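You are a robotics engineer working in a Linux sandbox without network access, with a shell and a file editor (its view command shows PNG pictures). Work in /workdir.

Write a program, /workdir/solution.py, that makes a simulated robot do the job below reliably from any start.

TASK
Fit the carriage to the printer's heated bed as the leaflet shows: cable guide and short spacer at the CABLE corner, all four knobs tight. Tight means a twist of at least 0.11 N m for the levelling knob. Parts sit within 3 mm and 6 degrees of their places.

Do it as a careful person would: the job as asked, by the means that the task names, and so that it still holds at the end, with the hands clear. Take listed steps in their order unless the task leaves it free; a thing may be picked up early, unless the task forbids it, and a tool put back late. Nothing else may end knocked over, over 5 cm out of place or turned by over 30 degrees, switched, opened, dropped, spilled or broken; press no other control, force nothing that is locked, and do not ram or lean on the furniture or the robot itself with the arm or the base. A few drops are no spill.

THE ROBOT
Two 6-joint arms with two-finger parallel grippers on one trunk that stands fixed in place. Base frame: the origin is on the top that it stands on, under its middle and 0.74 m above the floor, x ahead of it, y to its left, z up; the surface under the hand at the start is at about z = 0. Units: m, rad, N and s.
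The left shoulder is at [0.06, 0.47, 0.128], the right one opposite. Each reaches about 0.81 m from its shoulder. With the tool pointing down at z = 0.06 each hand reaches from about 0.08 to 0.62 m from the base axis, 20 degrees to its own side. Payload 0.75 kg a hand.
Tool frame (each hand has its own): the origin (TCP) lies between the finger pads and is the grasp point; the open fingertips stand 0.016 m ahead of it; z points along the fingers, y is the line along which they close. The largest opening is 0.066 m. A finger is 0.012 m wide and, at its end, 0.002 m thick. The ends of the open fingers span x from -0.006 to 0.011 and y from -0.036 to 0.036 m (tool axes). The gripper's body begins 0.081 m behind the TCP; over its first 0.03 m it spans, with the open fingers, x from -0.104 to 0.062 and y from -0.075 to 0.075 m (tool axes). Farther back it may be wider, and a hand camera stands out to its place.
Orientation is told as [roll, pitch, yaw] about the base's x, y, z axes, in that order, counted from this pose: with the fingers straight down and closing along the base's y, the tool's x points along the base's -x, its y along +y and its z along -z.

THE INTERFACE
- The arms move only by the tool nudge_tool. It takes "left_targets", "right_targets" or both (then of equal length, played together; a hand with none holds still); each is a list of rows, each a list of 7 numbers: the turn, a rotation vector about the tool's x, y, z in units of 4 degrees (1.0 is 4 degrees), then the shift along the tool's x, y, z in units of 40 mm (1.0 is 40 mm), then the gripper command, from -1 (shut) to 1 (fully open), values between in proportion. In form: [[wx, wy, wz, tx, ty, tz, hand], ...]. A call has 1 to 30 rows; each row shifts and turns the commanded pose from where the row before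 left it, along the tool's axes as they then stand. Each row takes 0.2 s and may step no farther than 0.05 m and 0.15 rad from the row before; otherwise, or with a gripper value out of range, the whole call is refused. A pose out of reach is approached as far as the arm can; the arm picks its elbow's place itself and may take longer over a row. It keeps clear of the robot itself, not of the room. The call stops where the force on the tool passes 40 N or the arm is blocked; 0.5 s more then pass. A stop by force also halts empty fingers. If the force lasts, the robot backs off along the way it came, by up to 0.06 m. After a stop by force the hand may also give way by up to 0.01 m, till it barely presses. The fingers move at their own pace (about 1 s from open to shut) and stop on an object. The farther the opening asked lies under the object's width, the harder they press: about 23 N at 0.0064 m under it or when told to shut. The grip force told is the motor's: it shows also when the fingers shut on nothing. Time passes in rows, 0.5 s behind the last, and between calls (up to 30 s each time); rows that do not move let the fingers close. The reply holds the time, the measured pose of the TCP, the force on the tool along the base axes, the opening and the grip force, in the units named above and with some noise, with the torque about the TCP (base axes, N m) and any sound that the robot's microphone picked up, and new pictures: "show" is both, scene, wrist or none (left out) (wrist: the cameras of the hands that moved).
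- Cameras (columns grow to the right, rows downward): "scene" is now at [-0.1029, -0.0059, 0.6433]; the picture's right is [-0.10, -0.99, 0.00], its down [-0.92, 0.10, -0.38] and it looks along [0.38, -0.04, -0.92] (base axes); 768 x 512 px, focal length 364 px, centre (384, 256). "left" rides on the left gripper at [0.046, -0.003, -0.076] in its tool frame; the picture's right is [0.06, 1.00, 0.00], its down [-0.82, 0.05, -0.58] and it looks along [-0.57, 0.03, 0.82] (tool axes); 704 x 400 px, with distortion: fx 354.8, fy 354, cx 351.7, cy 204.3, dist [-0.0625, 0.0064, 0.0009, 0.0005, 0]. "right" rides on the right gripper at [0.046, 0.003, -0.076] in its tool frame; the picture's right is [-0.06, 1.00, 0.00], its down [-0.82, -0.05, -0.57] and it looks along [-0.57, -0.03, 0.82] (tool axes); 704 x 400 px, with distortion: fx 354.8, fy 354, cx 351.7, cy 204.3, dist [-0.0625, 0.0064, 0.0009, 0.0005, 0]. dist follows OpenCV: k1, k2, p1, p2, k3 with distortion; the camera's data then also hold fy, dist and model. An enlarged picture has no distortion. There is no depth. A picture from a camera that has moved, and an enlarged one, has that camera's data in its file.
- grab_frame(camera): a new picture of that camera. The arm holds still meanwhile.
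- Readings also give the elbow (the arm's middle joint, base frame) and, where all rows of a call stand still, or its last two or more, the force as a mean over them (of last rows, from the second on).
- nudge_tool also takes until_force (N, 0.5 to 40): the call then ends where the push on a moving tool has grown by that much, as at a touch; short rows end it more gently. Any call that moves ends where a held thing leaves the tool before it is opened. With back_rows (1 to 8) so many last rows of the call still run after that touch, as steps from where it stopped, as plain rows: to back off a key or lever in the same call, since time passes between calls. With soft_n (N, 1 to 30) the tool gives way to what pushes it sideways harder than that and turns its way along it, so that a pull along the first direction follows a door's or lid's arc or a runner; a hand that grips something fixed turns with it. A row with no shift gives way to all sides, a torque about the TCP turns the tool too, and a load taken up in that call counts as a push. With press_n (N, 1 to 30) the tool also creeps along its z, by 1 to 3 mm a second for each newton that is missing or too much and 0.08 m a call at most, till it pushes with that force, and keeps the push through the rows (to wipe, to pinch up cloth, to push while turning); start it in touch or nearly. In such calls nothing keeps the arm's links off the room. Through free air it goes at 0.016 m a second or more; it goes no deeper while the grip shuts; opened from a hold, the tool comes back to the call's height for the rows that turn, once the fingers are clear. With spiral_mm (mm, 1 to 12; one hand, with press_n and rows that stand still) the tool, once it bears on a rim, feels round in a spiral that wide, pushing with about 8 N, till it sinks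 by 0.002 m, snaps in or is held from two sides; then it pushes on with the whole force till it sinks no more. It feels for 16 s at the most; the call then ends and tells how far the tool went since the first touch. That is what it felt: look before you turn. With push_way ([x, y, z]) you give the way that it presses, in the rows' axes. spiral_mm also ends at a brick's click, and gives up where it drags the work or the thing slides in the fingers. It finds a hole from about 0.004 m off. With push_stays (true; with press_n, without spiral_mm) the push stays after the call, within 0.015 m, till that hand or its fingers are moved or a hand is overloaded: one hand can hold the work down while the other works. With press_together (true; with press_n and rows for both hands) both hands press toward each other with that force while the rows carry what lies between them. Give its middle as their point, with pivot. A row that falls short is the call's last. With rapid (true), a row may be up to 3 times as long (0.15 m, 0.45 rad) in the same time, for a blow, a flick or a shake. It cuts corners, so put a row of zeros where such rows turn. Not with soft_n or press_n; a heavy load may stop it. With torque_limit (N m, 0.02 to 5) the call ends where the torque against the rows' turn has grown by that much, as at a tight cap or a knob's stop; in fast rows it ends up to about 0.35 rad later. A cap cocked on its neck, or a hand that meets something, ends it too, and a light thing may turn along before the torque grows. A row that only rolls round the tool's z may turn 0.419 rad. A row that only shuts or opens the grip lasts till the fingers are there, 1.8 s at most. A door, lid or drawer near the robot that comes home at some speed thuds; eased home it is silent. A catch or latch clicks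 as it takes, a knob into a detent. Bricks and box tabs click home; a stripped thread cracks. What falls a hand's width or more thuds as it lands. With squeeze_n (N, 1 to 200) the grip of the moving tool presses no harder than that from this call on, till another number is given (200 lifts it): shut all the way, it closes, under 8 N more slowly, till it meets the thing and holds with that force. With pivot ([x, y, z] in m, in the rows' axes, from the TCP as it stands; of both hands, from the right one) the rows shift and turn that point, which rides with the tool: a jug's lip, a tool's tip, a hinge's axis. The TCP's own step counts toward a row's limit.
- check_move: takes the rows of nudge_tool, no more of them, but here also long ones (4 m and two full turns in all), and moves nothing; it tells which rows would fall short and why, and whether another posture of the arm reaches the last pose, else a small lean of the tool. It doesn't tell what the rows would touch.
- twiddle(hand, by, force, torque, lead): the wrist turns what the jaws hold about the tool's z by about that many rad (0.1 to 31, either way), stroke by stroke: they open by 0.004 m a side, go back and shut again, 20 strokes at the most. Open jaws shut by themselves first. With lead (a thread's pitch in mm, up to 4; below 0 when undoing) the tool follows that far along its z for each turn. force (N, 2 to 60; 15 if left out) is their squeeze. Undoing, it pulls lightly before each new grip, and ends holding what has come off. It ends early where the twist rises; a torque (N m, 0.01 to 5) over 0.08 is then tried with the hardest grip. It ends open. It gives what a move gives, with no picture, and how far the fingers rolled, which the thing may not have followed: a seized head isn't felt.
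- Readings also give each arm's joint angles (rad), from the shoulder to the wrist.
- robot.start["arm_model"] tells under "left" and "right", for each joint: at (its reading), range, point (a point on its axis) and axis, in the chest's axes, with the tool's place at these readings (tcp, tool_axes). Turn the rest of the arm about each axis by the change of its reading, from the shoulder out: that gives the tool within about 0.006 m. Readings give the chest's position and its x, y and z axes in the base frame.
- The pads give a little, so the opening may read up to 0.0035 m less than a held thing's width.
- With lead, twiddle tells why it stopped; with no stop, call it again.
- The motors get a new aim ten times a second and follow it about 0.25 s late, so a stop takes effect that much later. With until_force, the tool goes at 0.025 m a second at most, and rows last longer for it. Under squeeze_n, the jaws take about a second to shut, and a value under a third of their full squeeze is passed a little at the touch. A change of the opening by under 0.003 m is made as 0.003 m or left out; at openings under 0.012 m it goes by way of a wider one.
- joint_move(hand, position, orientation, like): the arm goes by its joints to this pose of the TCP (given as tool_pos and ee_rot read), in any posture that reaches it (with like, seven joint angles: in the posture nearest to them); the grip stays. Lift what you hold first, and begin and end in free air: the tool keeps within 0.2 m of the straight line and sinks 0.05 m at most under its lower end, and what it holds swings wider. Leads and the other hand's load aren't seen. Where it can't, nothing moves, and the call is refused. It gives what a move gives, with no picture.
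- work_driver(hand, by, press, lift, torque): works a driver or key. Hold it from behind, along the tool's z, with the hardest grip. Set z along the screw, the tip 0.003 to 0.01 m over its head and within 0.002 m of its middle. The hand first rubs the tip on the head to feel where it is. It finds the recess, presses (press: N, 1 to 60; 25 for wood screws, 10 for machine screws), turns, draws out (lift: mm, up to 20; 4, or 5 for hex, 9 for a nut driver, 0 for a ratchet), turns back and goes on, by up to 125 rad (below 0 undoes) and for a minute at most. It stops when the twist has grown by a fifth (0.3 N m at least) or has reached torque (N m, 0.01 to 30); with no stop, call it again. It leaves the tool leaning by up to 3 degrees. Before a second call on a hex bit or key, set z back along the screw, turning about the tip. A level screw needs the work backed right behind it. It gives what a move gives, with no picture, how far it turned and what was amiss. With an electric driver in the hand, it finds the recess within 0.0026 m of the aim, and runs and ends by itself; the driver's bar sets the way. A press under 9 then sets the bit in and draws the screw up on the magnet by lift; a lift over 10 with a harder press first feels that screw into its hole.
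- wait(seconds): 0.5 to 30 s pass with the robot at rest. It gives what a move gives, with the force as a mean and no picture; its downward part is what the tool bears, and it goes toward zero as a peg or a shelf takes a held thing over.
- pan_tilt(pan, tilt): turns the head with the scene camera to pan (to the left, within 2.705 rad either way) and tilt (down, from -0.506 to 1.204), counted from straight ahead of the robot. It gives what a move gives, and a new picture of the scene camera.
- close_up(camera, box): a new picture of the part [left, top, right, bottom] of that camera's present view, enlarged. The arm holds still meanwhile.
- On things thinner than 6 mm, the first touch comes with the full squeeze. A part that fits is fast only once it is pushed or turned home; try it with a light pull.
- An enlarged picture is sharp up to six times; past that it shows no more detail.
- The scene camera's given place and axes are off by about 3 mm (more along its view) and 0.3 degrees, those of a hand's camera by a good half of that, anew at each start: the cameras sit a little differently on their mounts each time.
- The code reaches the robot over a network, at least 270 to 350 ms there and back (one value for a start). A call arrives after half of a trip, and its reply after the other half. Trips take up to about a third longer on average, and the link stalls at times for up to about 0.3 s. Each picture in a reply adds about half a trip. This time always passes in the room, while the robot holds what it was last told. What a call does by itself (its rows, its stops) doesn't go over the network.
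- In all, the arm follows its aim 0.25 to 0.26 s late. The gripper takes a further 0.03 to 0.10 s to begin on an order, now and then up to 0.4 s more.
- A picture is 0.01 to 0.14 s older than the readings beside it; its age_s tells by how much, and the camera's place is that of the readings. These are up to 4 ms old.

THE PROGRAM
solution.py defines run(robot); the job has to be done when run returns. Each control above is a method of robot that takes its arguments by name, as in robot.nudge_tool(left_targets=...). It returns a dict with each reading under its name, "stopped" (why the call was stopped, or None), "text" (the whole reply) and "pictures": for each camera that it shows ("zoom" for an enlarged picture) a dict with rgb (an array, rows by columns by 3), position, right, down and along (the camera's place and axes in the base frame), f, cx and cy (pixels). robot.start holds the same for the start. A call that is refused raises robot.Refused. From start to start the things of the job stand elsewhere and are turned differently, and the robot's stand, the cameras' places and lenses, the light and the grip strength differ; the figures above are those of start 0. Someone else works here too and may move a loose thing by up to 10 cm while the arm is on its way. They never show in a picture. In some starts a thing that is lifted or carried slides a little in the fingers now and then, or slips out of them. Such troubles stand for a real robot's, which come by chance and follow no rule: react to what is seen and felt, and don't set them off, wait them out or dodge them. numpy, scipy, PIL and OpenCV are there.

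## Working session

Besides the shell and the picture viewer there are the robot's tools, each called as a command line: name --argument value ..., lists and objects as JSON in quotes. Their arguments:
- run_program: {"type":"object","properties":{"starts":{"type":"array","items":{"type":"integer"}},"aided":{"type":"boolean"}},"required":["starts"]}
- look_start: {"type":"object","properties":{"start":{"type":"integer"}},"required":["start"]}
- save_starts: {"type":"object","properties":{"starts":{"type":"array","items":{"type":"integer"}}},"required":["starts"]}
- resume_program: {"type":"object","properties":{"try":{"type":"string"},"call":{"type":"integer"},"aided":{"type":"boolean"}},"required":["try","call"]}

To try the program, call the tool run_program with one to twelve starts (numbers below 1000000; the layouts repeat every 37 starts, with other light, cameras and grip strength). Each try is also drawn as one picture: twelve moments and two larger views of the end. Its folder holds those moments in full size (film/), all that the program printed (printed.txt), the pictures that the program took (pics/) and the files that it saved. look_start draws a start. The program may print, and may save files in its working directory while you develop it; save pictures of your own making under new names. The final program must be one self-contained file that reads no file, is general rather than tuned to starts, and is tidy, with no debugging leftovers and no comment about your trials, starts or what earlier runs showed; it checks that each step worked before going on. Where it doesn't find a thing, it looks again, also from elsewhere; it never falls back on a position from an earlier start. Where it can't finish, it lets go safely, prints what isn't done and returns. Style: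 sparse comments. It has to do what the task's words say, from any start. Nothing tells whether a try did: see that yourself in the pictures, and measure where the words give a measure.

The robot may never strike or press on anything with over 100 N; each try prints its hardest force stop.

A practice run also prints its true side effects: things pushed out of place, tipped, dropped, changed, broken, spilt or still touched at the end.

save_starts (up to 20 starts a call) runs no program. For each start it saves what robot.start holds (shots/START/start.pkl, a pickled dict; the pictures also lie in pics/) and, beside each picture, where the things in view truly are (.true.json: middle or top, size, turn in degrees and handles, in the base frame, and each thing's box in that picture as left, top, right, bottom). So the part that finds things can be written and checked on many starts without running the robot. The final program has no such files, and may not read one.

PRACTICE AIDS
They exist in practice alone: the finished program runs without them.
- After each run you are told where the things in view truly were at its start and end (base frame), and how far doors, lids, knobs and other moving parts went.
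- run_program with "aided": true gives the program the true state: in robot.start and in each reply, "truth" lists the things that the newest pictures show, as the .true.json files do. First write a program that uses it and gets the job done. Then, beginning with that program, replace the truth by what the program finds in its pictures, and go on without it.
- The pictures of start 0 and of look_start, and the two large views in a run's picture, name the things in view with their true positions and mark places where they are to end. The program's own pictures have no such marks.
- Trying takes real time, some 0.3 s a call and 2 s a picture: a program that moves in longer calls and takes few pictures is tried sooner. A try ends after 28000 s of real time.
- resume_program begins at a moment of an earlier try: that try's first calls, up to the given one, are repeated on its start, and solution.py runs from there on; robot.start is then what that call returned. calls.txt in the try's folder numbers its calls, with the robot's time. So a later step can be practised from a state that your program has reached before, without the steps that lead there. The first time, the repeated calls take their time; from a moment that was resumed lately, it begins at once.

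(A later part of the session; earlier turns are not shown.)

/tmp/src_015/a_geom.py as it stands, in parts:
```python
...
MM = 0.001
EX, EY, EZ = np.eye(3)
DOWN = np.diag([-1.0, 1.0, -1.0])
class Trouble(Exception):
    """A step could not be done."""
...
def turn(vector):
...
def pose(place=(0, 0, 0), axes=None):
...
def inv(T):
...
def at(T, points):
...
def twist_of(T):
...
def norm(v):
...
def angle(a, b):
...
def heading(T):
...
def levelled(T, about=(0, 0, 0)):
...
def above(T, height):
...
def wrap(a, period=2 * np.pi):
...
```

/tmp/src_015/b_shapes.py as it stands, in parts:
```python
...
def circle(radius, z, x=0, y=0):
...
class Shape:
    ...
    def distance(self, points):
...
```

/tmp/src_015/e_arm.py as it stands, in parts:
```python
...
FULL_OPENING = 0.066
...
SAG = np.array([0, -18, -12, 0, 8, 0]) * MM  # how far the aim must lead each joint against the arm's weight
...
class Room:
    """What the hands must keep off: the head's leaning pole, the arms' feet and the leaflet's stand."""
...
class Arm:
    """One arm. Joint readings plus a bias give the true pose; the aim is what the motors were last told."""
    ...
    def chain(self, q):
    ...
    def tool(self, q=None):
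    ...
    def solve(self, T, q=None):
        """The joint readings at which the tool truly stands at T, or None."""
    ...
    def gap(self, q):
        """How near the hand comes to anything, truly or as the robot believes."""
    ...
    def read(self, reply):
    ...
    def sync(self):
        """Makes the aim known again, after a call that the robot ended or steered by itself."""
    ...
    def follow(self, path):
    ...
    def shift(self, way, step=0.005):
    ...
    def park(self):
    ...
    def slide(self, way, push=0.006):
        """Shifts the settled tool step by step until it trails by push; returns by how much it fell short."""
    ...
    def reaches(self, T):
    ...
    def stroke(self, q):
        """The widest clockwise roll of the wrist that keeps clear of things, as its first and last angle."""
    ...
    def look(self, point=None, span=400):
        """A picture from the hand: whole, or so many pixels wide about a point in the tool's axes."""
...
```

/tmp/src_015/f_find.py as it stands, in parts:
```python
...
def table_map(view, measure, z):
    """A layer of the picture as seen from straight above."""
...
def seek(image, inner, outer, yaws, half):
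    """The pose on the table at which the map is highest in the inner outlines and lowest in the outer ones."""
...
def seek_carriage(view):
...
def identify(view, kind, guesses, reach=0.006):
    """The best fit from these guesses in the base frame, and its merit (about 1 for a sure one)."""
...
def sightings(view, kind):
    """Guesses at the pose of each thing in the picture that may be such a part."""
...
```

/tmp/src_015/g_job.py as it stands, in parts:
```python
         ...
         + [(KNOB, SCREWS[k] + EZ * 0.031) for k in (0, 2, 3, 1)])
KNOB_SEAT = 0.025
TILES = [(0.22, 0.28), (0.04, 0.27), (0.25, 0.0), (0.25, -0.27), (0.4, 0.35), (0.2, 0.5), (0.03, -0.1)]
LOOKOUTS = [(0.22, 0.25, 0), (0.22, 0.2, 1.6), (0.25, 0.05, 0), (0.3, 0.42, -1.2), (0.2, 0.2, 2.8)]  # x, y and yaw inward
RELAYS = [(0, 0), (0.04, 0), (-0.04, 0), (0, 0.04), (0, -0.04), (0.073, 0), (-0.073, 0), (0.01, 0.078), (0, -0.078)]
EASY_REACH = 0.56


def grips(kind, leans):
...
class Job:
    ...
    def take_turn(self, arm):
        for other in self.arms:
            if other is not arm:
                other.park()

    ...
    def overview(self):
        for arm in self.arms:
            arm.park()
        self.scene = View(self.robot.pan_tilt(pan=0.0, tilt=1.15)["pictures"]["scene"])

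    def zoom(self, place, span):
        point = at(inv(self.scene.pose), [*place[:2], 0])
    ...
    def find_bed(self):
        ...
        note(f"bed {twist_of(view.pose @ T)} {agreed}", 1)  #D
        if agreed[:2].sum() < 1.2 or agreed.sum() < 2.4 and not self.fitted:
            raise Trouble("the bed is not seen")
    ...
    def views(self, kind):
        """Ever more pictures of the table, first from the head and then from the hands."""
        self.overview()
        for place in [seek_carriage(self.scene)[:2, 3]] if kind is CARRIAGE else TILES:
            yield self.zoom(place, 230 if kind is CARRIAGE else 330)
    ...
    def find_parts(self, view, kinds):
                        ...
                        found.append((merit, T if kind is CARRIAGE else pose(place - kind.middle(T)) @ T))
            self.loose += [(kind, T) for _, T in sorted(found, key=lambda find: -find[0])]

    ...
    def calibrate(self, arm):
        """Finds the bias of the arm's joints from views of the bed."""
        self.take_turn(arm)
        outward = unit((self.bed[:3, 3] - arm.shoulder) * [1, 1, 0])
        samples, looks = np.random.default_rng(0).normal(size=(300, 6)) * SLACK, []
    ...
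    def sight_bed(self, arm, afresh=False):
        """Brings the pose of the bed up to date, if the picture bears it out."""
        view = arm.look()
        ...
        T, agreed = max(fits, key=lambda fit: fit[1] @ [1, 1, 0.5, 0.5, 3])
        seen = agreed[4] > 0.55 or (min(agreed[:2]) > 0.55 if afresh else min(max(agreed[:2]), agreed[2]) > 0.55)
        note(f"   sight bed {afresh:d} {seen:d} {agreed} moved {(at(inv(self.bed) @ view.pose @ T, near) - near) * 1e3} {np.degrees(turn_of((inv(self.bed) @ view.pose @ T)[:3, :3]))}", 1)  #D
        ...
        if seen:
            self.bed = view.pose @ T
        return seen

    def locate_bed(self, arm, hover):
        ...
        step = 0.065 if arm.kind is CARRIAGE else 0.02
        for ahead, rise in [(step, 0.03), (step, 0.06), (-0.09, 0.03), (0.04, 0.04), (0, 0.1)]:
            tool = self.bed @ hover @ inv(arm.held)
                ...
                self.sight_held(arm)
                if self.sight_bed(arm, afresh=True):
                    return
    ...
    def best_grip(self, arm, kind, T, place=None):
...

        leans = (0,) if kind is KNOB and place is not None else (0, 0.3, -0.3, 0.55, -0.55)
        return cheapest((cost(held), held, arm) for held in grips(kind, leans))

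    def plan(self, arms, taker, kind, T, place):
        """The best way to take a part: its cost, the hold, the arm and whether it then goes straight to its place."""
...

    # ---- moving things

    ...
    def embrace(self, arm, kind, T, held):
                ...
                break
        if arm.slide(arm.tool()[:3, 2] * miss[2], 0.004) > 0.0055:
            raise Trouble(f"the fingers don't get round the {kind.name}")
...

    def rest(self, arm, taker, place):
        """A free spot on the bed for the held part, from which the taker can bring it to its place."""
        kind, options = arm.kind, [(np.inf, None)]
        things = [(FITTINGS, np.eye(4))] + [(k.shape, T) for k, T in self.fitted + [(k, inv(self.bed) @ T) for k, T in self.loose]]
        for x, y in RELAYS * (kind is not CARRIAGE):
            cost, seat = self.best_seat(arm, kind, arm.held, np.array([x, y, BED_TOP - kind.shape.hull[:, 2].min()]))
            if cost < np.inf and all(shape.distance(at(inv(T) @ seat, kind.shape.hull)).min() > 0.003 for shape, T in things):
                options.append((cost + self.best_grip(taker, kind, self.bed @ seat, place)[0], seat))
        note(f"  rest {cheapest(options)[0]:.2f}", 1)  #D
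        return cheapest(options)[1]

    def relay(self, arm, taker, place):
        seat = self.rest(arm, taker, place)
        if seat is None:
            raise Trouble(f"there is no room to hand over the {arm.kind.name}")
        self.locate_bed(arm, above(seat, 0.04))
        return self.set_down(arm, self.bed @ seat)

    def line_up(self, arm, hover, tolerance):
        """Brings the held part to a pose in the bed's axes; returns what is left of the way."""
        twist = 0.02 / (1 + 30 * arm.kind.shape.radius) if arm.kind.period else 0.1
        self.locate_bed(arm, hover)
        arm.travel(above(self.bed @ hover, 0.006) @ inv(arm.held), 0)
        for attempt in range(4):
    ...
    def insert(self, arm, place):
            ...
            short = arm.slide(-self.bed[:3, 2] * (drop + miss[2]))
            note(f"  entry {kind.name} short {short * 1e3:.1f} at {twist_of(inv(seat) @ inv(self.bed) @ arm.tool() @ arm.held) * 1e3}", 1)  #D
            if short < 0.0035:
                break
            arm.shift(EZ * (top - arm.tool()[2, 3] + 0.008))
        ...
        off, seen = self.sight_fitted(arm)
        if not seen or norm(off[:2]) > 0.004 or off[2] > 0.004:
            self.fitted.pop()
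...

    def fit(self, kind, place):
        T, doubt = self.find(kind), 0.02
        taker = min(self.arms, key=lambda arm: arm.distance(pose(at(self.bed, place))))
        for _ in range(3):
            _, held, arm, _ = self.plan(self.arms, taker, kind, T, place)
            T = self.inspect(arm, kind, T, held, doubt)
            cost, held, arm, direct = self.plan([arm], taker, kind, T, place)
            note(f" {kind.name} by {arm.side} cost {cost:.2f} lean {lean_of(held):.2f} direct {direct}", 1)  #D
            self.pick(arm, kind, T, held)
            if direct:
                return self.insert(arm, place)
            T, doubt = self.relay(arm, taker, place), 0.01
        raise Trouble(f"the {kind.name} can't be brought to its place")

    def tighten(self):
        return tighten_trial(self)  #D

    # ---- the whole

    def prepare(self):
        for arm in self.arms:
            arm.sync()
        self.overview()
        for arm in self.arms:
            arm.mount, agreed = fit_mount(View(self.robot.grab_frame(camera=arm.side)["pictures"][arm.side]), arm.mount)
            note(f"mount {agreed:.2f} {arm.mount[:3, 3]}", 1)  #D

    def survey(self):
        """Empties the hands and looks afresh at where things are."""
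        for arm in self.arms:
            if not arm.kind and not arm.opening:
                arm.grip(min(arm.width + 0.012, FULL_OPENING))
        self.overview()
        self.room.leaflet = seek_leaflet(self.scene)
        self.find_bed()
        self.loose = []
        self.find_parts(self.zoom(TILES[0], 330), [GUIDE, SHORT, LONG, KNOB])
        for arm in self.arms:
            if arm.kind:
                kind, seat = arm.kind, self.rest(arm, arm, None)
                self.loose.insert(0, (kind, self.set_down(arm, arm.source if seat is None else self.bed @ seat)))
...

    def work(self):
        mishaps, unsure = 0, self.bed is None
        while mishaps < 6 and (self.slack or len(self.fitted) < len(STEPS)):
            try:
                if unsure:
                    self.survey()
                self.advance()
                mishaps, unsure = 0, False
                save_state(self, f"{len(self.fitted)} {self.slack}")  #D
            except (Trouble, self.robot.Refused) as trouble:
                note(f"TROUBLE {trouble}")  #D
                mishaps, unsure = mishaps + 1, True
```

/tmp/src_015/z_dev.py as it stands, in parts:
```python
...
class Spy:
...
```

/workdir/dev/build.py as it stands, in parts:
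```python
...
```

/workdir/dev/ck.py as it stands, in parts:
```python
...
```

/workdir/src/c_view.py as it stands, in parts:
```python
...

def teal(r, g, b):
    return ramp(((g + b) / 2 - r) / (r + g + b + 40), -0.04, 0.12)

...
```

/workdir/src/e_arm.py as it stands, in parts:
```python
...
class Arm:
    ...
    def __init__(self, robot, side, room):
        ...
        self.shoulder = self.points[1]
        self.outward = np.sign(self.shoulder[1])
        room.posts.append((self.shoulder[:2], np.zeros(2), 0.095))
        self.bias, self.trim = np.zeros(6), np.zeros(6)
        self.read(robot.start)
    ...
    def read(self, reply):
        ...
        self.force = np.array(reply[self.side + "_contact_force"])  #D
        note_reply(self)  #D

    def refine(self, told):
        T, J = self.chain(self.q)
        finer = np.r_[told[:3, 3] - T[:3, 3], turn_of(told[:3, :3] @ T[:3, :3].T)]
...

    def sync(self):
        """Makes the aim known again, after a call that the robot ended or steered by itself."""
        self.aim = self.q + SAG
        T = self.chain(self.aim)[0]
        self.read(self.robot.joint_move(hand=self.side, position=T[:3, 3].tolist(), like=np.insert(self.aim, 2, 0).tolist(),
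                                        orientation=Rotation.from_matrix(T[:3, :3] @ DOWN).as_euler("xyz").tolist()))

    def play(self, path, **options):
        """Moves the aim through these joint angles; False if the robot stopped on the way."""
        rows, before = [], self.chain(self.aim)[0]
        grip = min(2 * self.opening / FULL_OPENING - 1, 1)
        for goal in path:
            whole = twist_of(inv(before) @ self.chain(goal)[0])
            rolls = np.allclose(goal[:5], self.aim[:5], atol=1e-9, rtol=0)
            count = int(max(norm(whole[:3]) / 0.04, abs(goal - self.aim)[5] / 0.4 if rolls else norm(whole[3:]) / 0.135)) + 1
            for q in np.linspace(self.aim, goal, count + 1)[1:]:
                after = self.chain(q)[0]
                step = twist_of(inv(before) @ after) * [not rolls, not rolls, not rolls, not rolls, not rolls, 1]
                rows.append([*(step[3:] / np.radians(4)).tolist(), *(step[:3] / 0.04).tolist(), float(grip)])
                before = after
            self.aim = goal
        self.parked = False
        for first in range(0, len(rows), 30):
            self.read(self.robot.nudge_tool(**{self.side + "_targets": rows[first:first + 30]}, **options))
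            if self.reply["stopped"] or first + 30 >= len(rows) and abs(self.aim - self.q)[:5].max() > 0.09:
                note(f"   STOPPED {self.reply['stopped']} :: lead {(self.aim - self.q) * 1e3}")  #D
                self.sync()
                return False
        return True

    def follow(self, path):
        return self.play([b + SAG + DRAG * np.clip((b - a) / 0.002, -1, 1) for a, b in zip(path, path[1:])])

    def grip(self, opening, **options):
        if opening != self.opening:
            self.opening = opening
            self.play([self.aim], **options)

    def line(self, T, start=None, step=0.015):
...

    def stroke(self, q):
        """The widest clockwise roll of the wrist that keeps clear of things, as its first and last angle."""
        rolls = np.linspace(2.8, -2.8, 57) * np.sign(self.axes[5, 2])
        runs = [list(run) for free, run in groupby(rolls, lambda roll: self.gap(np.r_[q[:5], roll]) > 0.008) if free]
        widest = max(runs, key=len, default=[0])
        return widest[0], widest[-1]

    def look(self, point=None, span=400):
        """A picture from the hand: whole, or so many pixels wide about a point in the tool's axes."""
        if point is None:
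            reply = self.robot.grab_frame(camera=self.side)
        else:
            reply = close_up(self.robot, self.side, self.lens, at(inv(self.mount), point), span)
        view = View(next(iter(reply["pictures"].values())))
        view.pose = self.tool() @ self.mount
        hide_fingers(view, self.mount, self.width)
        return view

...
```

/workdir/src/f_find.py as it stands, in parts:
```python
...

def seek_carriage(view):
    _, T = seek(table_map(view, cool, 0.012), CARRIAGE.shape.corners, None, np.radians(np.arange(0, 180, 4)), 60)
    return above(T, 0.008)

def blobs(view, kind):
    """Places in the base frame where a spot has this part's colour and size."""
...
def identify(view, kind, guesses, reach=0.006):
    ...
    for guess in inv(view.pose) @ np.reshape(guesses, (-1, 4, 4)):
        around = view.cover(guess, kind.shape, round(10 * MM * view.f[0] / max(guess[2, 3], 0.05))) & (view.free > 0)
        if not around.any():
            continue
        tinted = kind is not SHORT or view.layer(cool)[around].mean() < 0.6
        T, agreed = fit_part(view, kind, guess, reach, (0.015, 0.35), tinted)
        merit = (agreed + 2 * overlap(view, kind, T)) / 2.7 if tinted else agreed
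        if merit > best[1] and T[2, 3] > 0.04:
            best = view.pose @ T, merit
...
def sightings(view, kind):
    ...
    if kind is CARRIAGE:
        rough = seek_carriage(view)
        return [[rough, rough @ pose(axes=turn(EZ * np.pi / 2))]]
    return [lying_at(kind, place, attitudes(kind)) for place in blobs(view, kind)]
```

```bash
cd /workdir/dev && cat > /tmp/e.py <<'E'
exec(open('/workdir/dev/ed.py').read())
sub(C,'return ramp(((g + b) / 2 - r) / (r + g + b + 40), -0.04, 0.12)','return ramp((g - r) / (r + g + 25), 0.06, 0.19)')
sub(C,'def teal(','''def steel(r, g, b):
    return cool(r, g, b) * ramp(b / np.median(b), 0.6, 0.9)


def teal(''')
sub(F,'seek(table_map(view, cool, 0.012), CARRIAGE','seek(table_map(view, steel, 0.012), CARRIAGE')
sub(F,'''        around = view.cover(guess, kind.shape, round(10 * MM * view.f[0] / max(guess[2, 3], 0.05))) & (view.free > 0)
        if not around.any():
            continue
        tinted = kind is not SHORT or view.layer(cool)[around].mean() < 0.6
''','''        margin = round(10 * MM * view.f[0] / max(guess[2, 3], 0.05))
        around = view.cover(guess, kind.shape, margin) & ~view.cover(guess, kind.shape) & (view.free > 0)
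        if not around.any():
            continue
        tinted = kind.tint is not cool or view.layer(cool)[around].mean() < 0.5
''')
sub(F,'def blobs(','''def bare(view, place):
    """Whether there is nothing but plain wood round a place on the table."""
    uv = view.pixel(at(inv(view.pose), place + np.vstack([circle(r, 0) for r in range(4, 45, 8)]) * MM))
    return sample(view.layer(cool), uv).max() < 0.4 and np.ptp(sample(view.layer(light), uv)) < 0.25


def blobs(''')

# ---- arm
between(Ef,'    def sync(self):','    def follow(','''    def sync(self):
        """Makes the aim known again, after a call that the robot ended by itself."""
        self.aim = self.q + SAG
        T = self.chain(self.aim)[0]
        self.read(self.robot.joint_move(hand=self.side, position=T[:3, 3].tolist(), like=np.insert(self.aim, 2, 0).tolist(),
                                        orientation=Rotation.from_matrix(T[:3, :3] @ DOWN).as_euler("xyz").tolist()))

    def steps(self, start, goal):
        """The fewest turns and shifts of the tool, each fit for a row, that lead from one aim to another."""
        if np.allclose(goal[:5], start[:5], atol=1e-9, rtol=0):
            count = int(abs(goal - start)[5] / 0.4) + 1
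            return [np.r_[np.zeros(5), (goal - start)[5] * self.clockwise / count]] * count
        for count in range(int(abs(goal - start).max() / 0.2) + 1, 200):
            poses = [self.chain(q)[0] for q in np.linspace(start, goal, count + 1)]
            steps = np.array([twist_of(inv(a) @ b) for a, b in zip(poses, poses[1:])])
            if norm(steps[:, :3]).max() < 0.045 and norm(steps[:, 3:]).max() < 0.14:
                break
        return steps

    def play(self, path, **options):
        """Moves the aim through these joint angles; False if the robot stopped on the way."""
        grip = min(2 * self.opening / FULL_OPENING - 1, 1)
        rows = [np.r_[step[3:] / np.radians(4), step[:3] / 0.04, grip].tolist()
                for start, goal in zip([self.aim, *path], path) for step in self.steps(start, goal)]
        self.parked = False
        for first in range(0, len(rows), 30):
            self.read(self.robot.nudge_tool(**{self.side + "_targets": rows[first:first + 30]}, **options))
            if self.reply["stopped"] or first + 30 >= len(rows) and abs(path[-1] - self.q)[:5].max() > 0.09:
                note(f"   STOPPED {self.reply['stopped']} :: lead {(path[-1] - self.q) * 1e3}", int("torque_limit" in options))  #D
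                self.aim = self.q
                if "torque_limit" not in options:
                    self.sync()
                return False
        self.aim = path[-1] if path else self.aim
        note_reply(self)  #D
        return True

''')
sub(Ef,'''        note_reply(self)  #D

    def refine''','''
    def refine''')
sub(Ef,'''        self.outward = np.sign(self.shoulder[1])
''','''        self.outward = np.sign(self.shoulder[1])
        self.clockwise = np.sign(self.axes[5] @ self.rest[:3, 2])
''')
between(Ef,'    def stroke(self, q):','    def look(','''    def stroke(self, q):
        """A clockwise roll of the wrist, three quarters of a turn if there is room, as its first and last angle."""
        rolls = np.linspace(-2.8, 2.8, 57) * self.clockwise
        runs = [list(run) for free, run in groupby(rolls, lambda roll: self.gap(np.r_[q[:5], roll]) > 0.008) if free]
        widest = max(runs, key=len, default=[0])
        spare = max(len(widest) - 48, 0)
        return widest[spare // 2:][0], widest[spare // 2:][:48][-1]

    def roll(self, to, step=0.39, rests=0, **options):
        rolls = np.linspace(self.aim[5], to, int(abs(to - self.aim[5]) / step) + 2)
        return self.play([np.r_[self.aim[:5], roll] for roll in [*rolls[1:], *[to] * rests]], **options)

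    def twist(self):
        """The torque that the tool meets against a clockwise roll."""
        return -np.dot(self.reply[self.side + "_moment"], self.chain(self.q)[0][:3, 2])

''')

# ---- job
sub(G,'KNOB_SEAT = 0.025\n','''KNOB_SEAT = 0.026
TIGHT = 0.21  # N m as read; the wrist's own friction takes up to 0.06 of it
''')
sub(G,'EASY_REACH = 0.56','''TABLE_RELAYS = [np.array([x, y, 0]) for x in (0.15, 0.19, 0.23) for y in (-0.05, 0, 0.05)]
EASY_REACH = 0.56''')
sub(G,'if agreed[:2].sum() < 1.2 or agreed.sum() < 2.4 and not self.fitted:','if agreed[:2].sum() < 0.9 or agreed.sum() < (1.7 if self.fitted else 2.4):')
sub(G,'''        """Brings the pose of the bed up to date, if the picture bears it out."""''','''        """Brings the pose of the bed up to date, if the picture bears it out; returns how well its rim is seen."""''')
sub(G,'''            self.bed = view.pose @ T
        return seen
''','''            self.bed = view.pose @ T
        return seen * min(agreed[:2])
''')
sub(G,'if self.sight_bed(arm, afresh=True):','if self.sight_bed(arm, afresh=True) > 0.4:')
between(G,'    def plan(self','    # ---- moving things','''    def plan(self, arms, taker, kind, T, place, patience):
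        """The best way to take a part: its cost, the hold, the arm and whether it then goes straight to its place."""
        near = [arm for arm in arms if kind.period or arm is taker or arm.distance(pose(at(self.bed, place))) < EASY_REACH]
        ways = [(np.inf, None, None, False)] + [(*self.best_grip(arm, kind, T, place), True) for arm in near]
        if kind is GUIDE:
            patience += min(self.best_seat(taker, kind, held, place)[0] + 6 * lean_of(held) for held in grips(kind, LEANS))
        if cheapest(ways)[0] > patience and kind is not CARRIAGE:
            ways += [(cost + patience, held, arm, False) for cost, held, arm in (self.best_grip(arm, kind, T) for arm in arms)]
        if cheapest(ways)[0] == np.inf:
            self.ghosts.append((kind, T))
            raise Trouble(f"the {kind.name} is out of reach")
        return cheapest(ways)

''')
sub(G,'''        leans = (0,) if kind is KNOB and place is not None else (0, 0.3, -0.3, 0.55, -0.55)
''','''        leans = (0,) if kind is KNOB and place is not None else LEANS
''')
sub(G,'EASY_REACH = 0.56','EASY_REACH = 0.56\nLEANS = (0, 0.3, -0.3, 0.55, -0.55)')
sub(G,'''        if arm.slide(arm.tool()[:3, 2] * miss[2], 0.004) > 0.0055:''','''        if norm(miss[:2]) > 0.006 or arm.slide(arm.tool()[:3, 2] * miss[2], 0.004) > 0.0055:''')
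between(G,'    def rest(self','    def line_up(','''    def rest(self, arm, taker, place):
        """A free spot on or by the bed for the held part, from which the taker can bring it to its place."""
        kind, options = arm.kind, [(np.inf, None)]
        things = [(FITTINGS, np.eye(4))] + [(k.shape, T) for k, T in self.fitted + [(k, inv(self.bed) @ T) for k, T in self.loose]]
        spots = [np.array([x, y, BED_TOP]) for x, y in RELAYS]
        spots += [spot for spot in at(inv(self.bed), TABLE_RELAYS) if abs(spot).max() > 0.14 and bare(self.scene, at(self.bed, spot))]
        for spot in spots * (kind is not CARRIAGE):
            cost, seat = self.best_seat(arm, kind, arm.held, spot - EZ * kind.shape.hull[:, 2].min())
            if (cost < np.inf and arm.reaches(self.bed @ above(seat, 0.05) @ inv(arm.held))
                    and all(shape.distance(at(inv(T) @ seat, kind.shape.hull)).min() > 0.003 for shape, T in things)):
                options.append((cost + self.best_grip(taker, kind, self.bed @ seat, place)[0], seat))
        note(f"  rest {cheapest(options)[0]:.2f} of {len(spots)} {None if cheapest(options)[1] is None else cheapest(options)[1][:3, 3]}", 1)  #D
        return cheapest(options)[1]

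    def relay(self, arm, taker, place):
        seat = self.rest(arm, taker, place)
        if seat is None:
            raise Trouble(f"there is no room to hand over the {arm.kind.name}")
        if abs(seat[:2, 3]).max() < 0.1:
            self.locate_bed(arm, above(seat, 0.04))
        return self.set_down(arm, self.bed @ seat)

''')
sub(G,'''            if short < 0.0035:
''','''            if short < (0.0025 if kind is KNOB else 0.0035):
''')
sub(G,'''        if not seen or norm(off[:2]) > 0.004 or off[2] > 0.004:''','''        if not seen or norm(off[:2]) > 0.003 or off[2] > 0.003 or kind.period and abs(off[5]) > 0.09:''')
between(G,'    def fit(self','    # ---- the whole','''    def fit(self, kind, place):
        T, doubt = self.find(kind), 0.02
        taker = min(self.arms, key=lambda arm: arm.distance(pose(at(self.bed, place))))
        for patience in 3, 6, 50:
            _, held, arm, _ = self.plan(self.arms, taker, kind, T, place, patience)
            T = self.inspect(arm, kind, T, held, doubt)
            cost, held, arm, direct = self.plan([arm], taker, kind, T, place, patience)
            note(f" {kind.name} by {arm.side} cost {cost:.2f} lean {lean_of(held):.2f} direct {direct}", 1)  #D
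            self.pick(arm, kind, T, held)
            if direct:
                return self.insert(arm, place)
            T, doubt = self.relay(arm, taker, place), 0.01
        raise Trouble(f"the {kind.name} can't be brought to its place")

    # ---- tightening

    def snug(self, arm, last, idle):
        """Turns the gripped knob on in small steps; True once it takes the full twist twice running."""
        twists = [0]
        while (last - arm.aim[5]) * arm.clockwise > 0.05 and (len(twists) < 4 or max(twists[-2:]) > 0.08):
            arm.roll(arm.aim[5] + 0.05 * arm.clockwise, rests=3)
            twists.append(arm.twist() - idle)
            note(f"    snug q6 {arm.q[5] * arm.clockwise:.3f} lead {(arm.aim - arm.q)[5] * arm.clockwise * 1e3:.0f} twist {twists[-1]:.3f} idle {idle:.3f} F {arm.force}", 1)  #D
            if min(twists[-2:]) > TIGHT or len(twists) > 12 and np.mean(twists[-6:]) > TIGHT - 0.03:
                return True
        return False

    def turn_knob(self, arm, T, held, first, last):
        """Turns the knob between the open fingers stroke by stroke; False if it strays from them before it is tight."""
        idle = []
        for _ in range(int(50 / abs(last - first)) + 1):
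            arm.roll(first, rests=3)
            idle.append(arm.twist())
            T = self.spot(arm, KNOB, T, 0.003)
            miss = at(inv(arm.tool()) @ T, KNOB.grip) - at(held, KNOB.grip)
            note(f"    stroke miss {miss * 1e3} idle {idle[-1]:.3f} {truth_of(T)}", 1)  #D
            if not -0.002 < miss[0] < 0.004 or abs(miss[1]) > 0.004:
                return False
            if not -0.0025 < miss[2] < 0.003:
                arm.slide(arm.tool()[:3, 2] * miss[2], 0.002)
            arm.grip(0)
            if arm.width < KNOB.width - 0.005:
                raise Trouble("the knob is not in the fingers")
            arm.play([arm.aim] * 3)
            rest = arm.twist()
            tight = not arm.roll(last, 0.2, torque_limit=0.09) and self.snug(arm, last, 0)
            note(f"    rolled to {arm.q[5] * arm.clockwise:.2f} rest {rest:.3f} twist {arm.twist():.3f} w {arm.width} F {arm.force}", 1)  #D
            arm.grip(KNOB.width + 0.012)
            if tight:
                return True
        return False

    def tighten(self):
        seat = self.fitted[-1][1]
        arm = min(self.arms, key=lambda arm: arm.distance(self.bed @ seat))
        held, T = next(grips(KNOB, [0])), levelled(self.bed @ seat)
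        q = arm.solve(T @ inv(held))
        first, last = (0, 0) if q is None else arm.stroke(q)
        if abs(last - first) < 0.7:
            raise Trouble("there is no room to turn the knob")
        T = T @ pose(axes=turn(EZ * (heading(arm.tool(np.r_[q[:5], first]) @ held) - heading(T))))
        note(f"tighten {arm.side} stroke {first:.1f} {last:.1f}", 1)  #D
        for _ in range(4):
            T = self.embrace(arm, KNOB, self.inspect(arm, KNOB, T, held, 0.008), held)
            tight = self.turn_knob(arm, T, held, first, last)
            arm.shift(EZ * 0.04, 0.004)
            arm.sync()
            if tight:
                break
        else:
            raise Trouble("the knob does not get tight")
        arm.grip(FULL_OPENING)
        self.fitted[-1] = KNOB, above(seat, KNOB_SEAT - seat[2, 3])
        off, seen = self.sight_fitted(arm)
        if seen and off[2] > 0.003:
            raise Trouble("the knob has jammed above the carriage")
        self.slack = False

''')
sub(G,'''                arm.grip(min(arm.width + 0.012, FULL_OPENING))
''','''                arm.grip(min(arm.width + 0.012, FULL_OPENING))
            arm.sync()
''')
sub(G,'''        for arm in self.arms:
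            arm.sync()
        self.overview()
        for arm in self.arms:
            arm.mount''','''        for arm in self.arms:
            arm.mount''')
sub(G,'''    def prepare(self):
        for arm in self.arms:
            arm.mount, agreed = fit_mount(View(self.robot.grab_frame(camera=arm.side)["pictures"][arm.side]), arm.mount)
            note(f"mount {agreed:.2f} {arm.mount[:3, 3]}", 1)  #D

''','')
sub(G,'''        """Finds the bias of the arm's joints from views of the bed."""
        self.take_turn(arm)
''','''        """Finds where the camera sits on the hand, and the bias of the arm's joints from views of the bed."""
        self.overview()
        arm.mount, agreed = fit_mount(View(self.robot.grab_frame(camera=arm.side)["pictures"][arm.side]), arm.mount)
        note(f"mount {agreed:.2f} {arm.mount[:3, 3]}", 1)  #D
''')
sub(G,'''        self.overview()
        arm.mount, agreed''','''        for other in self.arms:
            other.park()
        arm.mount, agreed''')
between(G,'    def work(self):',None,'''    def work(self):
        mishaps, unsure = 0, self.bed is None
        while mishaps < 7 and self.undone():
            try:
                if unsure:
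                    self.survey()
                self.advance()
                mishaps, unsure = 0, False
                save_state(self, f"{len(self.fitted)} {self.slack}")  #D
            except (Trouble, ValueError, cv2.error, self.robot.Refused) as trouble:
                note(f"TROUBLE {trouble}" + ("" if isinstance(trouble, Trouble) else traceback.format_exc()[-600:]), 1)  #D
                print(f"[{DEV['t']:.0f}]", end=" ")  #D
                print(f"Looking again: {trouble}.")
                mishaps, unsure = mishaps + 1, True

    def undone(self):
        return ["tighten the last knob fitted"] * self.slack + [f"fit a {kind.name}" for kind, _ in STEPS[len(self.fitted):]]

    def withdraw(self):
        for arm in self.arms:
            try:
                if arm.kind:
                    self.set_down(arm, arm.source)
                arm.grip(max(arm.opening, min(arm.width + 0.012, FULL_OPENING)))
                arm.park()
            except (Trouble, self.robot.Refused) as trouble:
                print(f"The {arm.side} hand is not parked: {trouble}.")


def run(robot):
    job = Job(robot)
    job.work()
    job.withdraw()
    print("Not done: " + ", ".join(job.undone()) + "." if job.undone() else "The carriage is fitted and all four knobs are tight.")
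''')
open(TR,'w').write('''def truth_of(T):
    truth = DEV['last'].get('truth') or []
    truth = truth['things'] if isinstance(truth, dict) else truth
    return [(t['name'][:4], t['centre'], t.get('yaw')) for t in truth if 'heated' in t['name'] or 'knob' in t['name'] and norm(np.array(t['centre'][:2]) - T[:2, 3]) < 0.02]


def run(robot):
    robot = Spy(robot)
    t0 = time.time()
    try:
        job = load_state(robot) if robot.start['time_s'] > 0 else Job(robot)
        job.work()
        job.withdraw()
        note(f"undone {job.undone()}")
    except Exception:
        note(traceback.format_exc(), 1); note(' | '.join(traceback.format_exc().splitlines()[-4:])[-200:])
    note(f"real {time.time() - t0:.0f}")
''')
sub(G,'''note(f"  entry {kind.name} short {short * 1e3:.1f} at''','''note(f"  entry {kind.name} short {short * 1e3:.1f} at''')
E
python3 /tmp/e.py && python3 build.py && cat > f9.py <<'E'
exec(open('/workdir/dev/ck.py').read())
o=[]
for s in range(20):
    v=View(loadpic(f'/workdir/shots/{s}/pics/000_scene.png')); tr=json.load(open(f'/workdir/shots/{s}/pics/000_scene.true.json')); tr=tr['things'] if isinstance(tr,dict) else tr
    c=[t for t in tr if 'bed carriage' in t['name']][0]
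    T=seek_carriage(v); G=sightings(v,CARRIAGE)[0]; T2,m=identify(v,CARRIAGE,G,0.008)
    o.append(f"{s}:{norm(T[:2,3]-c['centre'][:2])*1e3:.0f},{np.degrees(wrap(heading(T)-np.radians(c['yaw']),np.pi)):.0f},{m:.2f},{sum(bare(v,p) for p in TABLE_RELAYS)}")
print(*o)
class R: start=pickle.load(open('/workdir/shots/0/start.pkl','rb'))
for side in('left','right'):
    a=Arm(R,side,Room()); q=a.solve(pose((0.3,0.1*a.outward,0.05),DOWN)); q2=q+[0,0,0,0,0,0.3]
    print(a.clockwise,a.axes[5],twist_of(inv(a.chain(q)[0])@a.chain(q2)[0]),a.steps(q,q2),a.stroke(q),len(a.steps(q,q+[.5,.1,0,0,0,3])))
E
python3 f9.py
```

```text
1584 lines
0:1,-1,0.94,0 1:4,1,0.95,3 2:2,-1,0.96,0 3:6,0,0.80,0 4:892,-17,0.18,3 5:1,1,0.87,1 6:1,0,0.92,0 7:2,0,0.92,0 8:9,0,0.99,0 9:2,-1,0.89,3 10:935,87,0.15,3 11:8,0,0.94,0 12:12,1,0.89,0 13:2,1,0.93,0 14:9,0,0.84,2 15:7,0,0.95,0 16:5,1,0.94,0 17:4,1,0.97,0 18:3,1,0.95,6 19:4,-1,0.97,0
-1.0 [0.011 0.    1.   ] [ 0.   0.  -0.  -0.   0.  -0.3] [array([ 0. ,  0. ,  0. ,  0. ,  0. , -0.3])] (np.float64(2.4), np.float64(-2.3)) 18
1.0 [-0.01   0.002 -1.   ] [ 0.  -0.   0.   0.   0.   0.3] [array([0. , 0. , 0. , 0. , 0. , 0.3])] (np.float64(-2.4), np.float64(2.3)) 18
```

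```bash
cd /workdir/dev && cat > f10.py <<'E'
exec(open('/workdir/dev/lib.py').read())
t=[]
for run in('015_start4','015_start10'):
    f=[f for f in sorted(glob.glob(f'/workdir/runs/{run}/pics/*scene.png'))][1]
    v=View(loadpic(f)); t+=[v.rgb.astype(np.uint8),np.dstack([v.layer(steel)*255]*3).astype(np.uint8)]
    print(seek(table_map(v,steel,0.012),CARRIAGE.shape.corners,None,np.radians(np.arange(0,180,4)),60))
sheet([x[:400] for x in t],2)
E
python3 f10.py
```

```text
(0.4949229061603546, array([[-0.998, -0.07 ,  0.   ,  0.267],
       [ 0.07 , -0.998,  0.   , -0.33 ],
       [ 0.   ,  0.   ,  1.   ,  0.   ],
       [ 0.   ,  0.   ,  0.   ,  1.   ]]))
(0.4175166189670563, array([[-0.035, -0.999,  0.   ,  0.265],
       [ 0.999, -0.035,  0.   , -0.022],
       [ 0.   ,  0.   ,  1.   ,  0.   ],
       [ 0.   ,  0.   ,  0.   ,  1.   ]]))
```

View /tmp/m1.png

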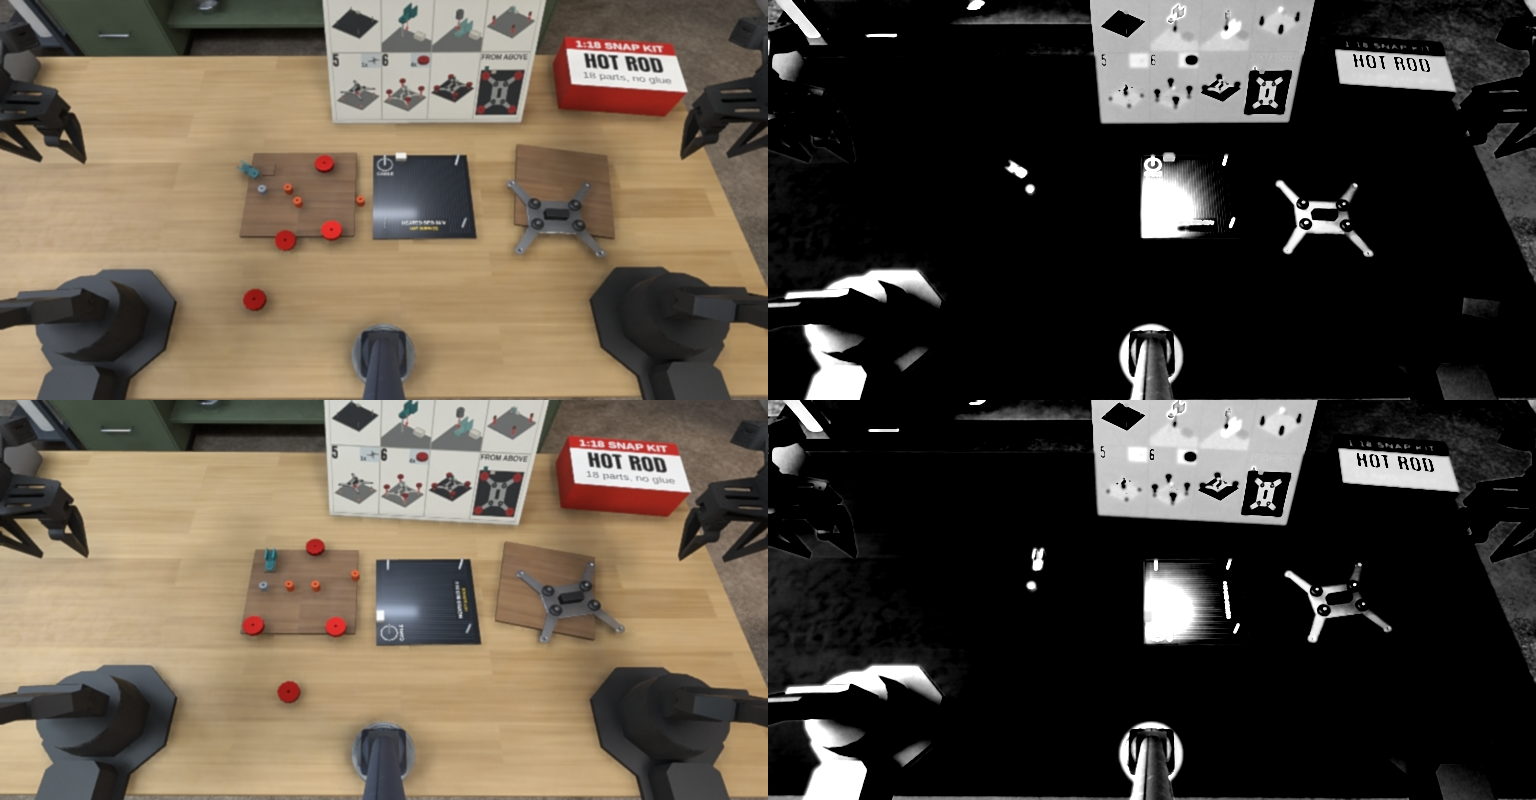

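```bash
cd /workdir/dev && cat > /tmp/e.py <<'E'
exec(open('/workdir/dev/ed.py').read())
between(F,'def seek_carriage','def bare(','''def seek_carriage(view, measure=cool, z=0.008):
    _, T = seek(table_map(view, measure, z + 0.004), CARRIAGE.shape.corners, None, np.radians(np.arange(0, 180, 4)), 60)
    return above(T, z)


''')
sub(F,'''        rough = seek_carriage(view)
        return [[rough, rough @ pose(axes=turn(EZ * np.pi / 2))]]''','''        roughs = seek_carriage(view), seek_carriage(view, steel, 0.028)
        return [[rough, rough @ pose(axes=turn(EZ * np.pi / 2))] for rough in roughs]''')
sub(G,'[seek_carriage(self.scene)[:2, 3]] if kind is CARRIAGE else TILES','[seek_carriage(self.scene)[:2, 3], self.bed[:2, 3]] if kind is CARRIAGE else TILES')
sub(G,'''            self.loose += [(kind, T) for _, T in sorted(found, key=lambda find: -find[0])]''','''            found.sort(key=lambda find: -find[0])
            self.loose += [(kind, T) for _, T in found[:1 if kind is CARRIAGE else None]]''')
E
python3 /tmp/e.py && python3 build.py && cat > f11.py <<'E'
exec(open('/workdir/dev/ck.py').read())
import re
for run in ['015_start5','015_start7','015_start9','015_start10','012_start2','012_start6']:
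    pics,fits=loadrun(run)
    calls=[int(m[1]) for l in open(f'/workdir/runs/{run}/log.txt') if (m:=re.match(r'\[(\d+) \d+\] (carriage at|bed \[)',l))]
    for c in calls[:1]+calls[1:][-2:]:
        v=View(loadpic(pics[c]))
        print(run,c,[(np.round(T[:3,3],3).tolist(),round(float(m),2)) for T,m in (identify(v,CARRIAGE,G,0.008) for G in sightings(v,CARRIAGE)) if T is not None])
E
python3 f11.py; bash lg.sh 015_start4 262 290 "settle\|ckpt\|slide" | head -12
```

```text
1585 lines
015_start5 9 [([0.241, -0.011, 0.021], 0.61), ([0.225, 0.106, 0.037], 0.62)]
015_start5 351 [([0.243, -0.018, 0.017], 0.57), ([0.293, 0.107, 0.021], 0.39)]
015_start5 356 [([0.268, 0.094, 0.01], 0.68), ([0.265, 0.102, 0.02], 0.66)]
015_start7 9 [([0.266, -0.313, 0.006], 1.0), ([0.218, 0.026, 0.039], 0.66)]
015_start7 869 [([0.496, 0.19, 0.006], 0.53), ([0.47, 0.179, 0.033], 0.52)]
015_start7 871 [([0.502, 0.192, 0.0], 0.53), ([0.471, 0.18, 0.032], 0.53)]
015_start9 9 [([0.257, 0.034, 0.008], 0.59), ([0.243, 0.031, 0.041], 0.61)]
015_start9 619 [([0.257, 0.035, 0.01], 0.57), ([0.277, 0.025, 0.029], 0.29)]
015_start9 671 [([0.348, -0.086, 0.009], 0.57), ([0.311, -0.025, 0.018], 0.77)]
015_start10 9 [([0.37, -0.131, 0.003], 0.61), ([0.256, -0.021, 0.035], 0.6)]
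015_start10 767 [([0.383, -0.059, 0.003], 0.57), ([0.339, -0.124, 0.025], 0.69)]
015_start10 770 [([0.381, -0.059, 0.005], 0.57), ([0.339, -0.124, 0.025], 0.69)]
012_start2 9 [([0.228, -0.269, 0.007], 1.01), ([0.228, -0.268, 0.007], 1.01)]
012_start2 587 [([0.455, 0.1, 0.005], 0.64), ([0.43, 0.093, 0.036], 0.63)]
012_start2 610 [([0.457, 0.101, 0.001], 0.64), ([0.43, 0.093, 0.036], 0.63)]
012_start6 9 [([0.3, -0.3, -0.001], 1.01), ([0.3, -0.3, -0.0], 1.01)]
012_start6 662 [([0.494, -0.159, 0.013], 0.52), ([0.29, -0.056, 0.016], 0.76)]
012_start6 686 [([0.494, -0.158, 0.013], 0.51), ([0.29, -0.057, 0.016], 0.76)]
[136 264] sight held 0.79 moved [-0.07 -0. 0.3 ] [ 0.19 -0.27 -0.01] width 0.0171
[137 264] sight bed 1 0 [0.53 0.93 0. 0. 0. ] moved [-1.85 5.7 0.18] [-0.02 -0.13 0.44]
[139 266] sight held 0.83 moved [ 0.01 -0.01 -0.05] [ 0.04 0.02 -0.08] width 0.0171
[140 266] sight bed 1 0 [0.33 0.71 0. 0. 0. ] moved [-2.98 5.53 0.23] [-0.01 -0.11 0.51]
[142 269] sight held 0.82 moved [ 0.06 0.02 -0.08] [-0. 0.07 -0.12] width 0.0171
[143 269] sight bed 1 0 [0.94 0. 0.98 0.13 0. ] moved [-0.98 0.09 0.06] [-0.29 0.14 0.45]
[145 272] sight held 0.74 moved [-0.06 -0.04 0.25] [-0.19 -0.14 0.26] width 0.0171
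[146 272] sight bed 1 0 [0. 0. 0. 0. 0.] moved [-0. 0. -0.] [0. 0. 0.]
[148 274] sight held 0.81 moved [ 0.1 0.03 -0.31] [ 0.09 0.14 -0.39] width 0.0171
[149 274] sight bed 1 0 [0.55 0.85 0. 0. 0. ] moved [-3.53 4.9 0.26] [-0. -0.13 0.5 ]
[149 274] TROUBLE the bed is not where it was
[152 281] bed [ 0.32 -0.08 -0. -0. 0. -1.56] [0.97 0.82 0.99 0.8 0. ]
```

```bash
cd /workdir && python3 - <<'E'
exec(open('/workdir/dev/ed.py').read())
sub(F,'if tinted else agreed\n','if tinted else agreed - 0.12 * (kind is CARRIAGE)\n')
E
python3 dev/mont.py /tmp/m1.png 2 1 runs/015_start4/ov/0137_bed.jpg runs/015_start4/ov/0140_bed.jpg runs/015_start4/ov/0143_bed.jpg runs/015_start4/ov/0149_bed.jpg; bash dev/lg.sh 015_start4 225 262 "settle\|ckpt\|slide" 130
```

```text
[118 225] short spacer at [0.24 0.02 0.02] 0.67
[120 230] cable guide at [ 0.38 -0.07 0.01] 0.78
[120 230] short spacer at [0.51 0.11 0.02] 0.59
[120 230] short spacer at [ 0.24 -0.05 0.02] 0.56
[120 230] short spacer at [ 0.24 -0.07 0.02] 0.54
[123 241] spot cable guide 0.75 [371.59 -73.38 -0.86] tilt 19.1 moved [ 8.46 -8.23 -4.67]
[123 241] cable guide by right cost 3.51 lean 0.00 direct False
[129 253] spot cable guide 0.71 [369.81 -74.18 3.56] tilt 10.4 moved [-0.39 -0.62 2.37]
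[129 253] pick miss [ 0.68 0.01 16.2 ]
[132 258] gripped 0.0171 held [ 0.36 0. 16.54] tilt 8.3
[134 260] sight held 0.77 moved [-0.66 -0.18 -1.93] [ 0.96 3.51 -0.01] width 0.0171
[134 260] rest 5.47
```

View /tmp/m1.png

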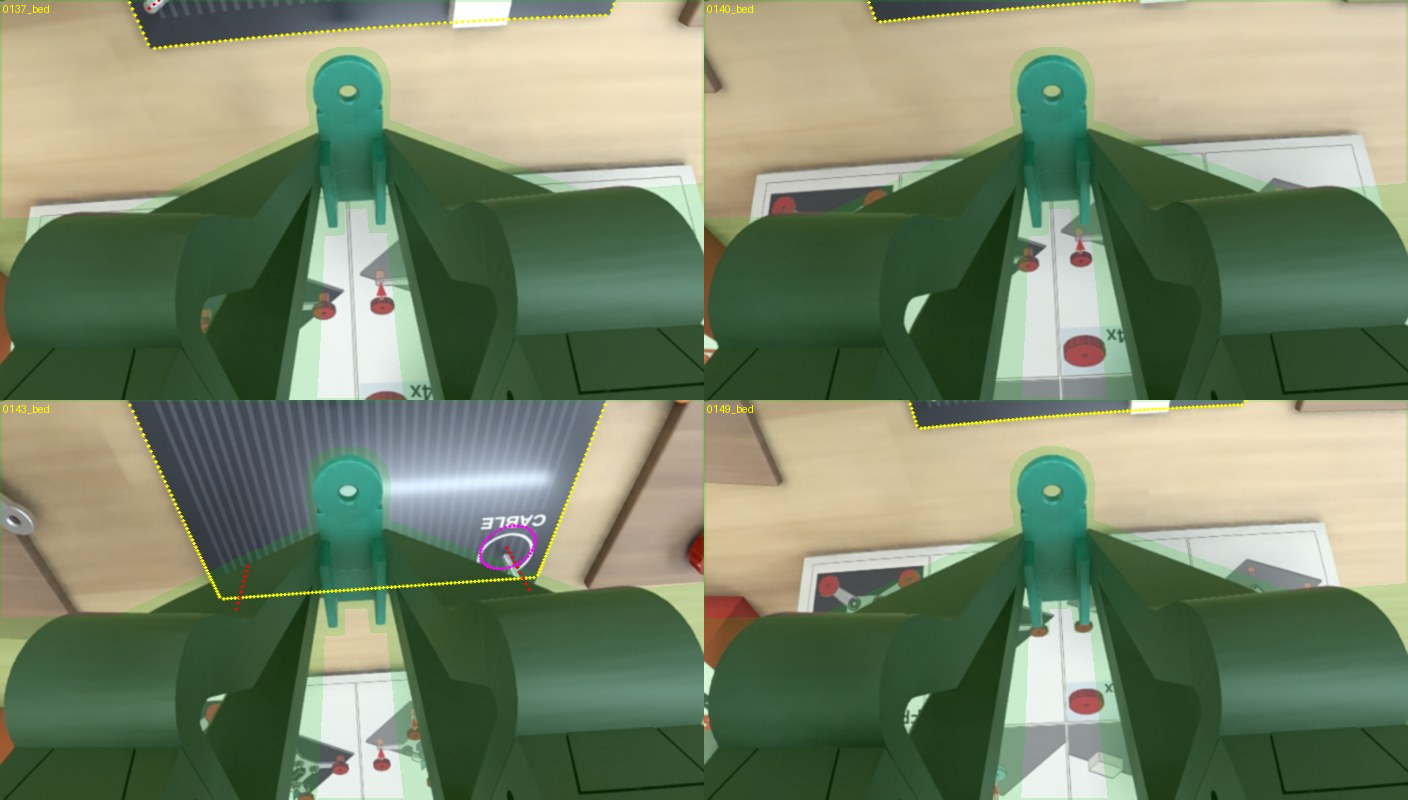

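```bash
cd /workdir && python3 - <<'E'
exec(open('/workdir/dev/ed.py').read())
sub(G,'seen = agreed[4] > 0.55 or (min(agreed[:2]) > 0.55 if afresh else min(max(agreed[:2]), agreed[2]) > 0.55)','seen = agreed[4] > 0.62 or max(agreed[:2]) > 0.6 and (min(agreed[:2]) > 0.48 if afresh else agreed[2] > 0.55)')
sub(G,'[(step, 0.03), (step, 0.06), (-0.09, 0.03), (0.04, 0.04), (0, 0.1)]','[(step, 0.03), (step, 0.06), (-0.03, 0.04), (-0.09, 0.03), (0.04, 0.04), (0, 0.1)]')
E
python3 dev/build.py; rm -f ckpt/*; rm -rf runs/00[2-5]* runs/007* runs/009* runs/01[0134]*; df -h /workdir | tail -1
```

```text
1585 lines
/dev/vda        252G  3.2G   78G   4% /
```

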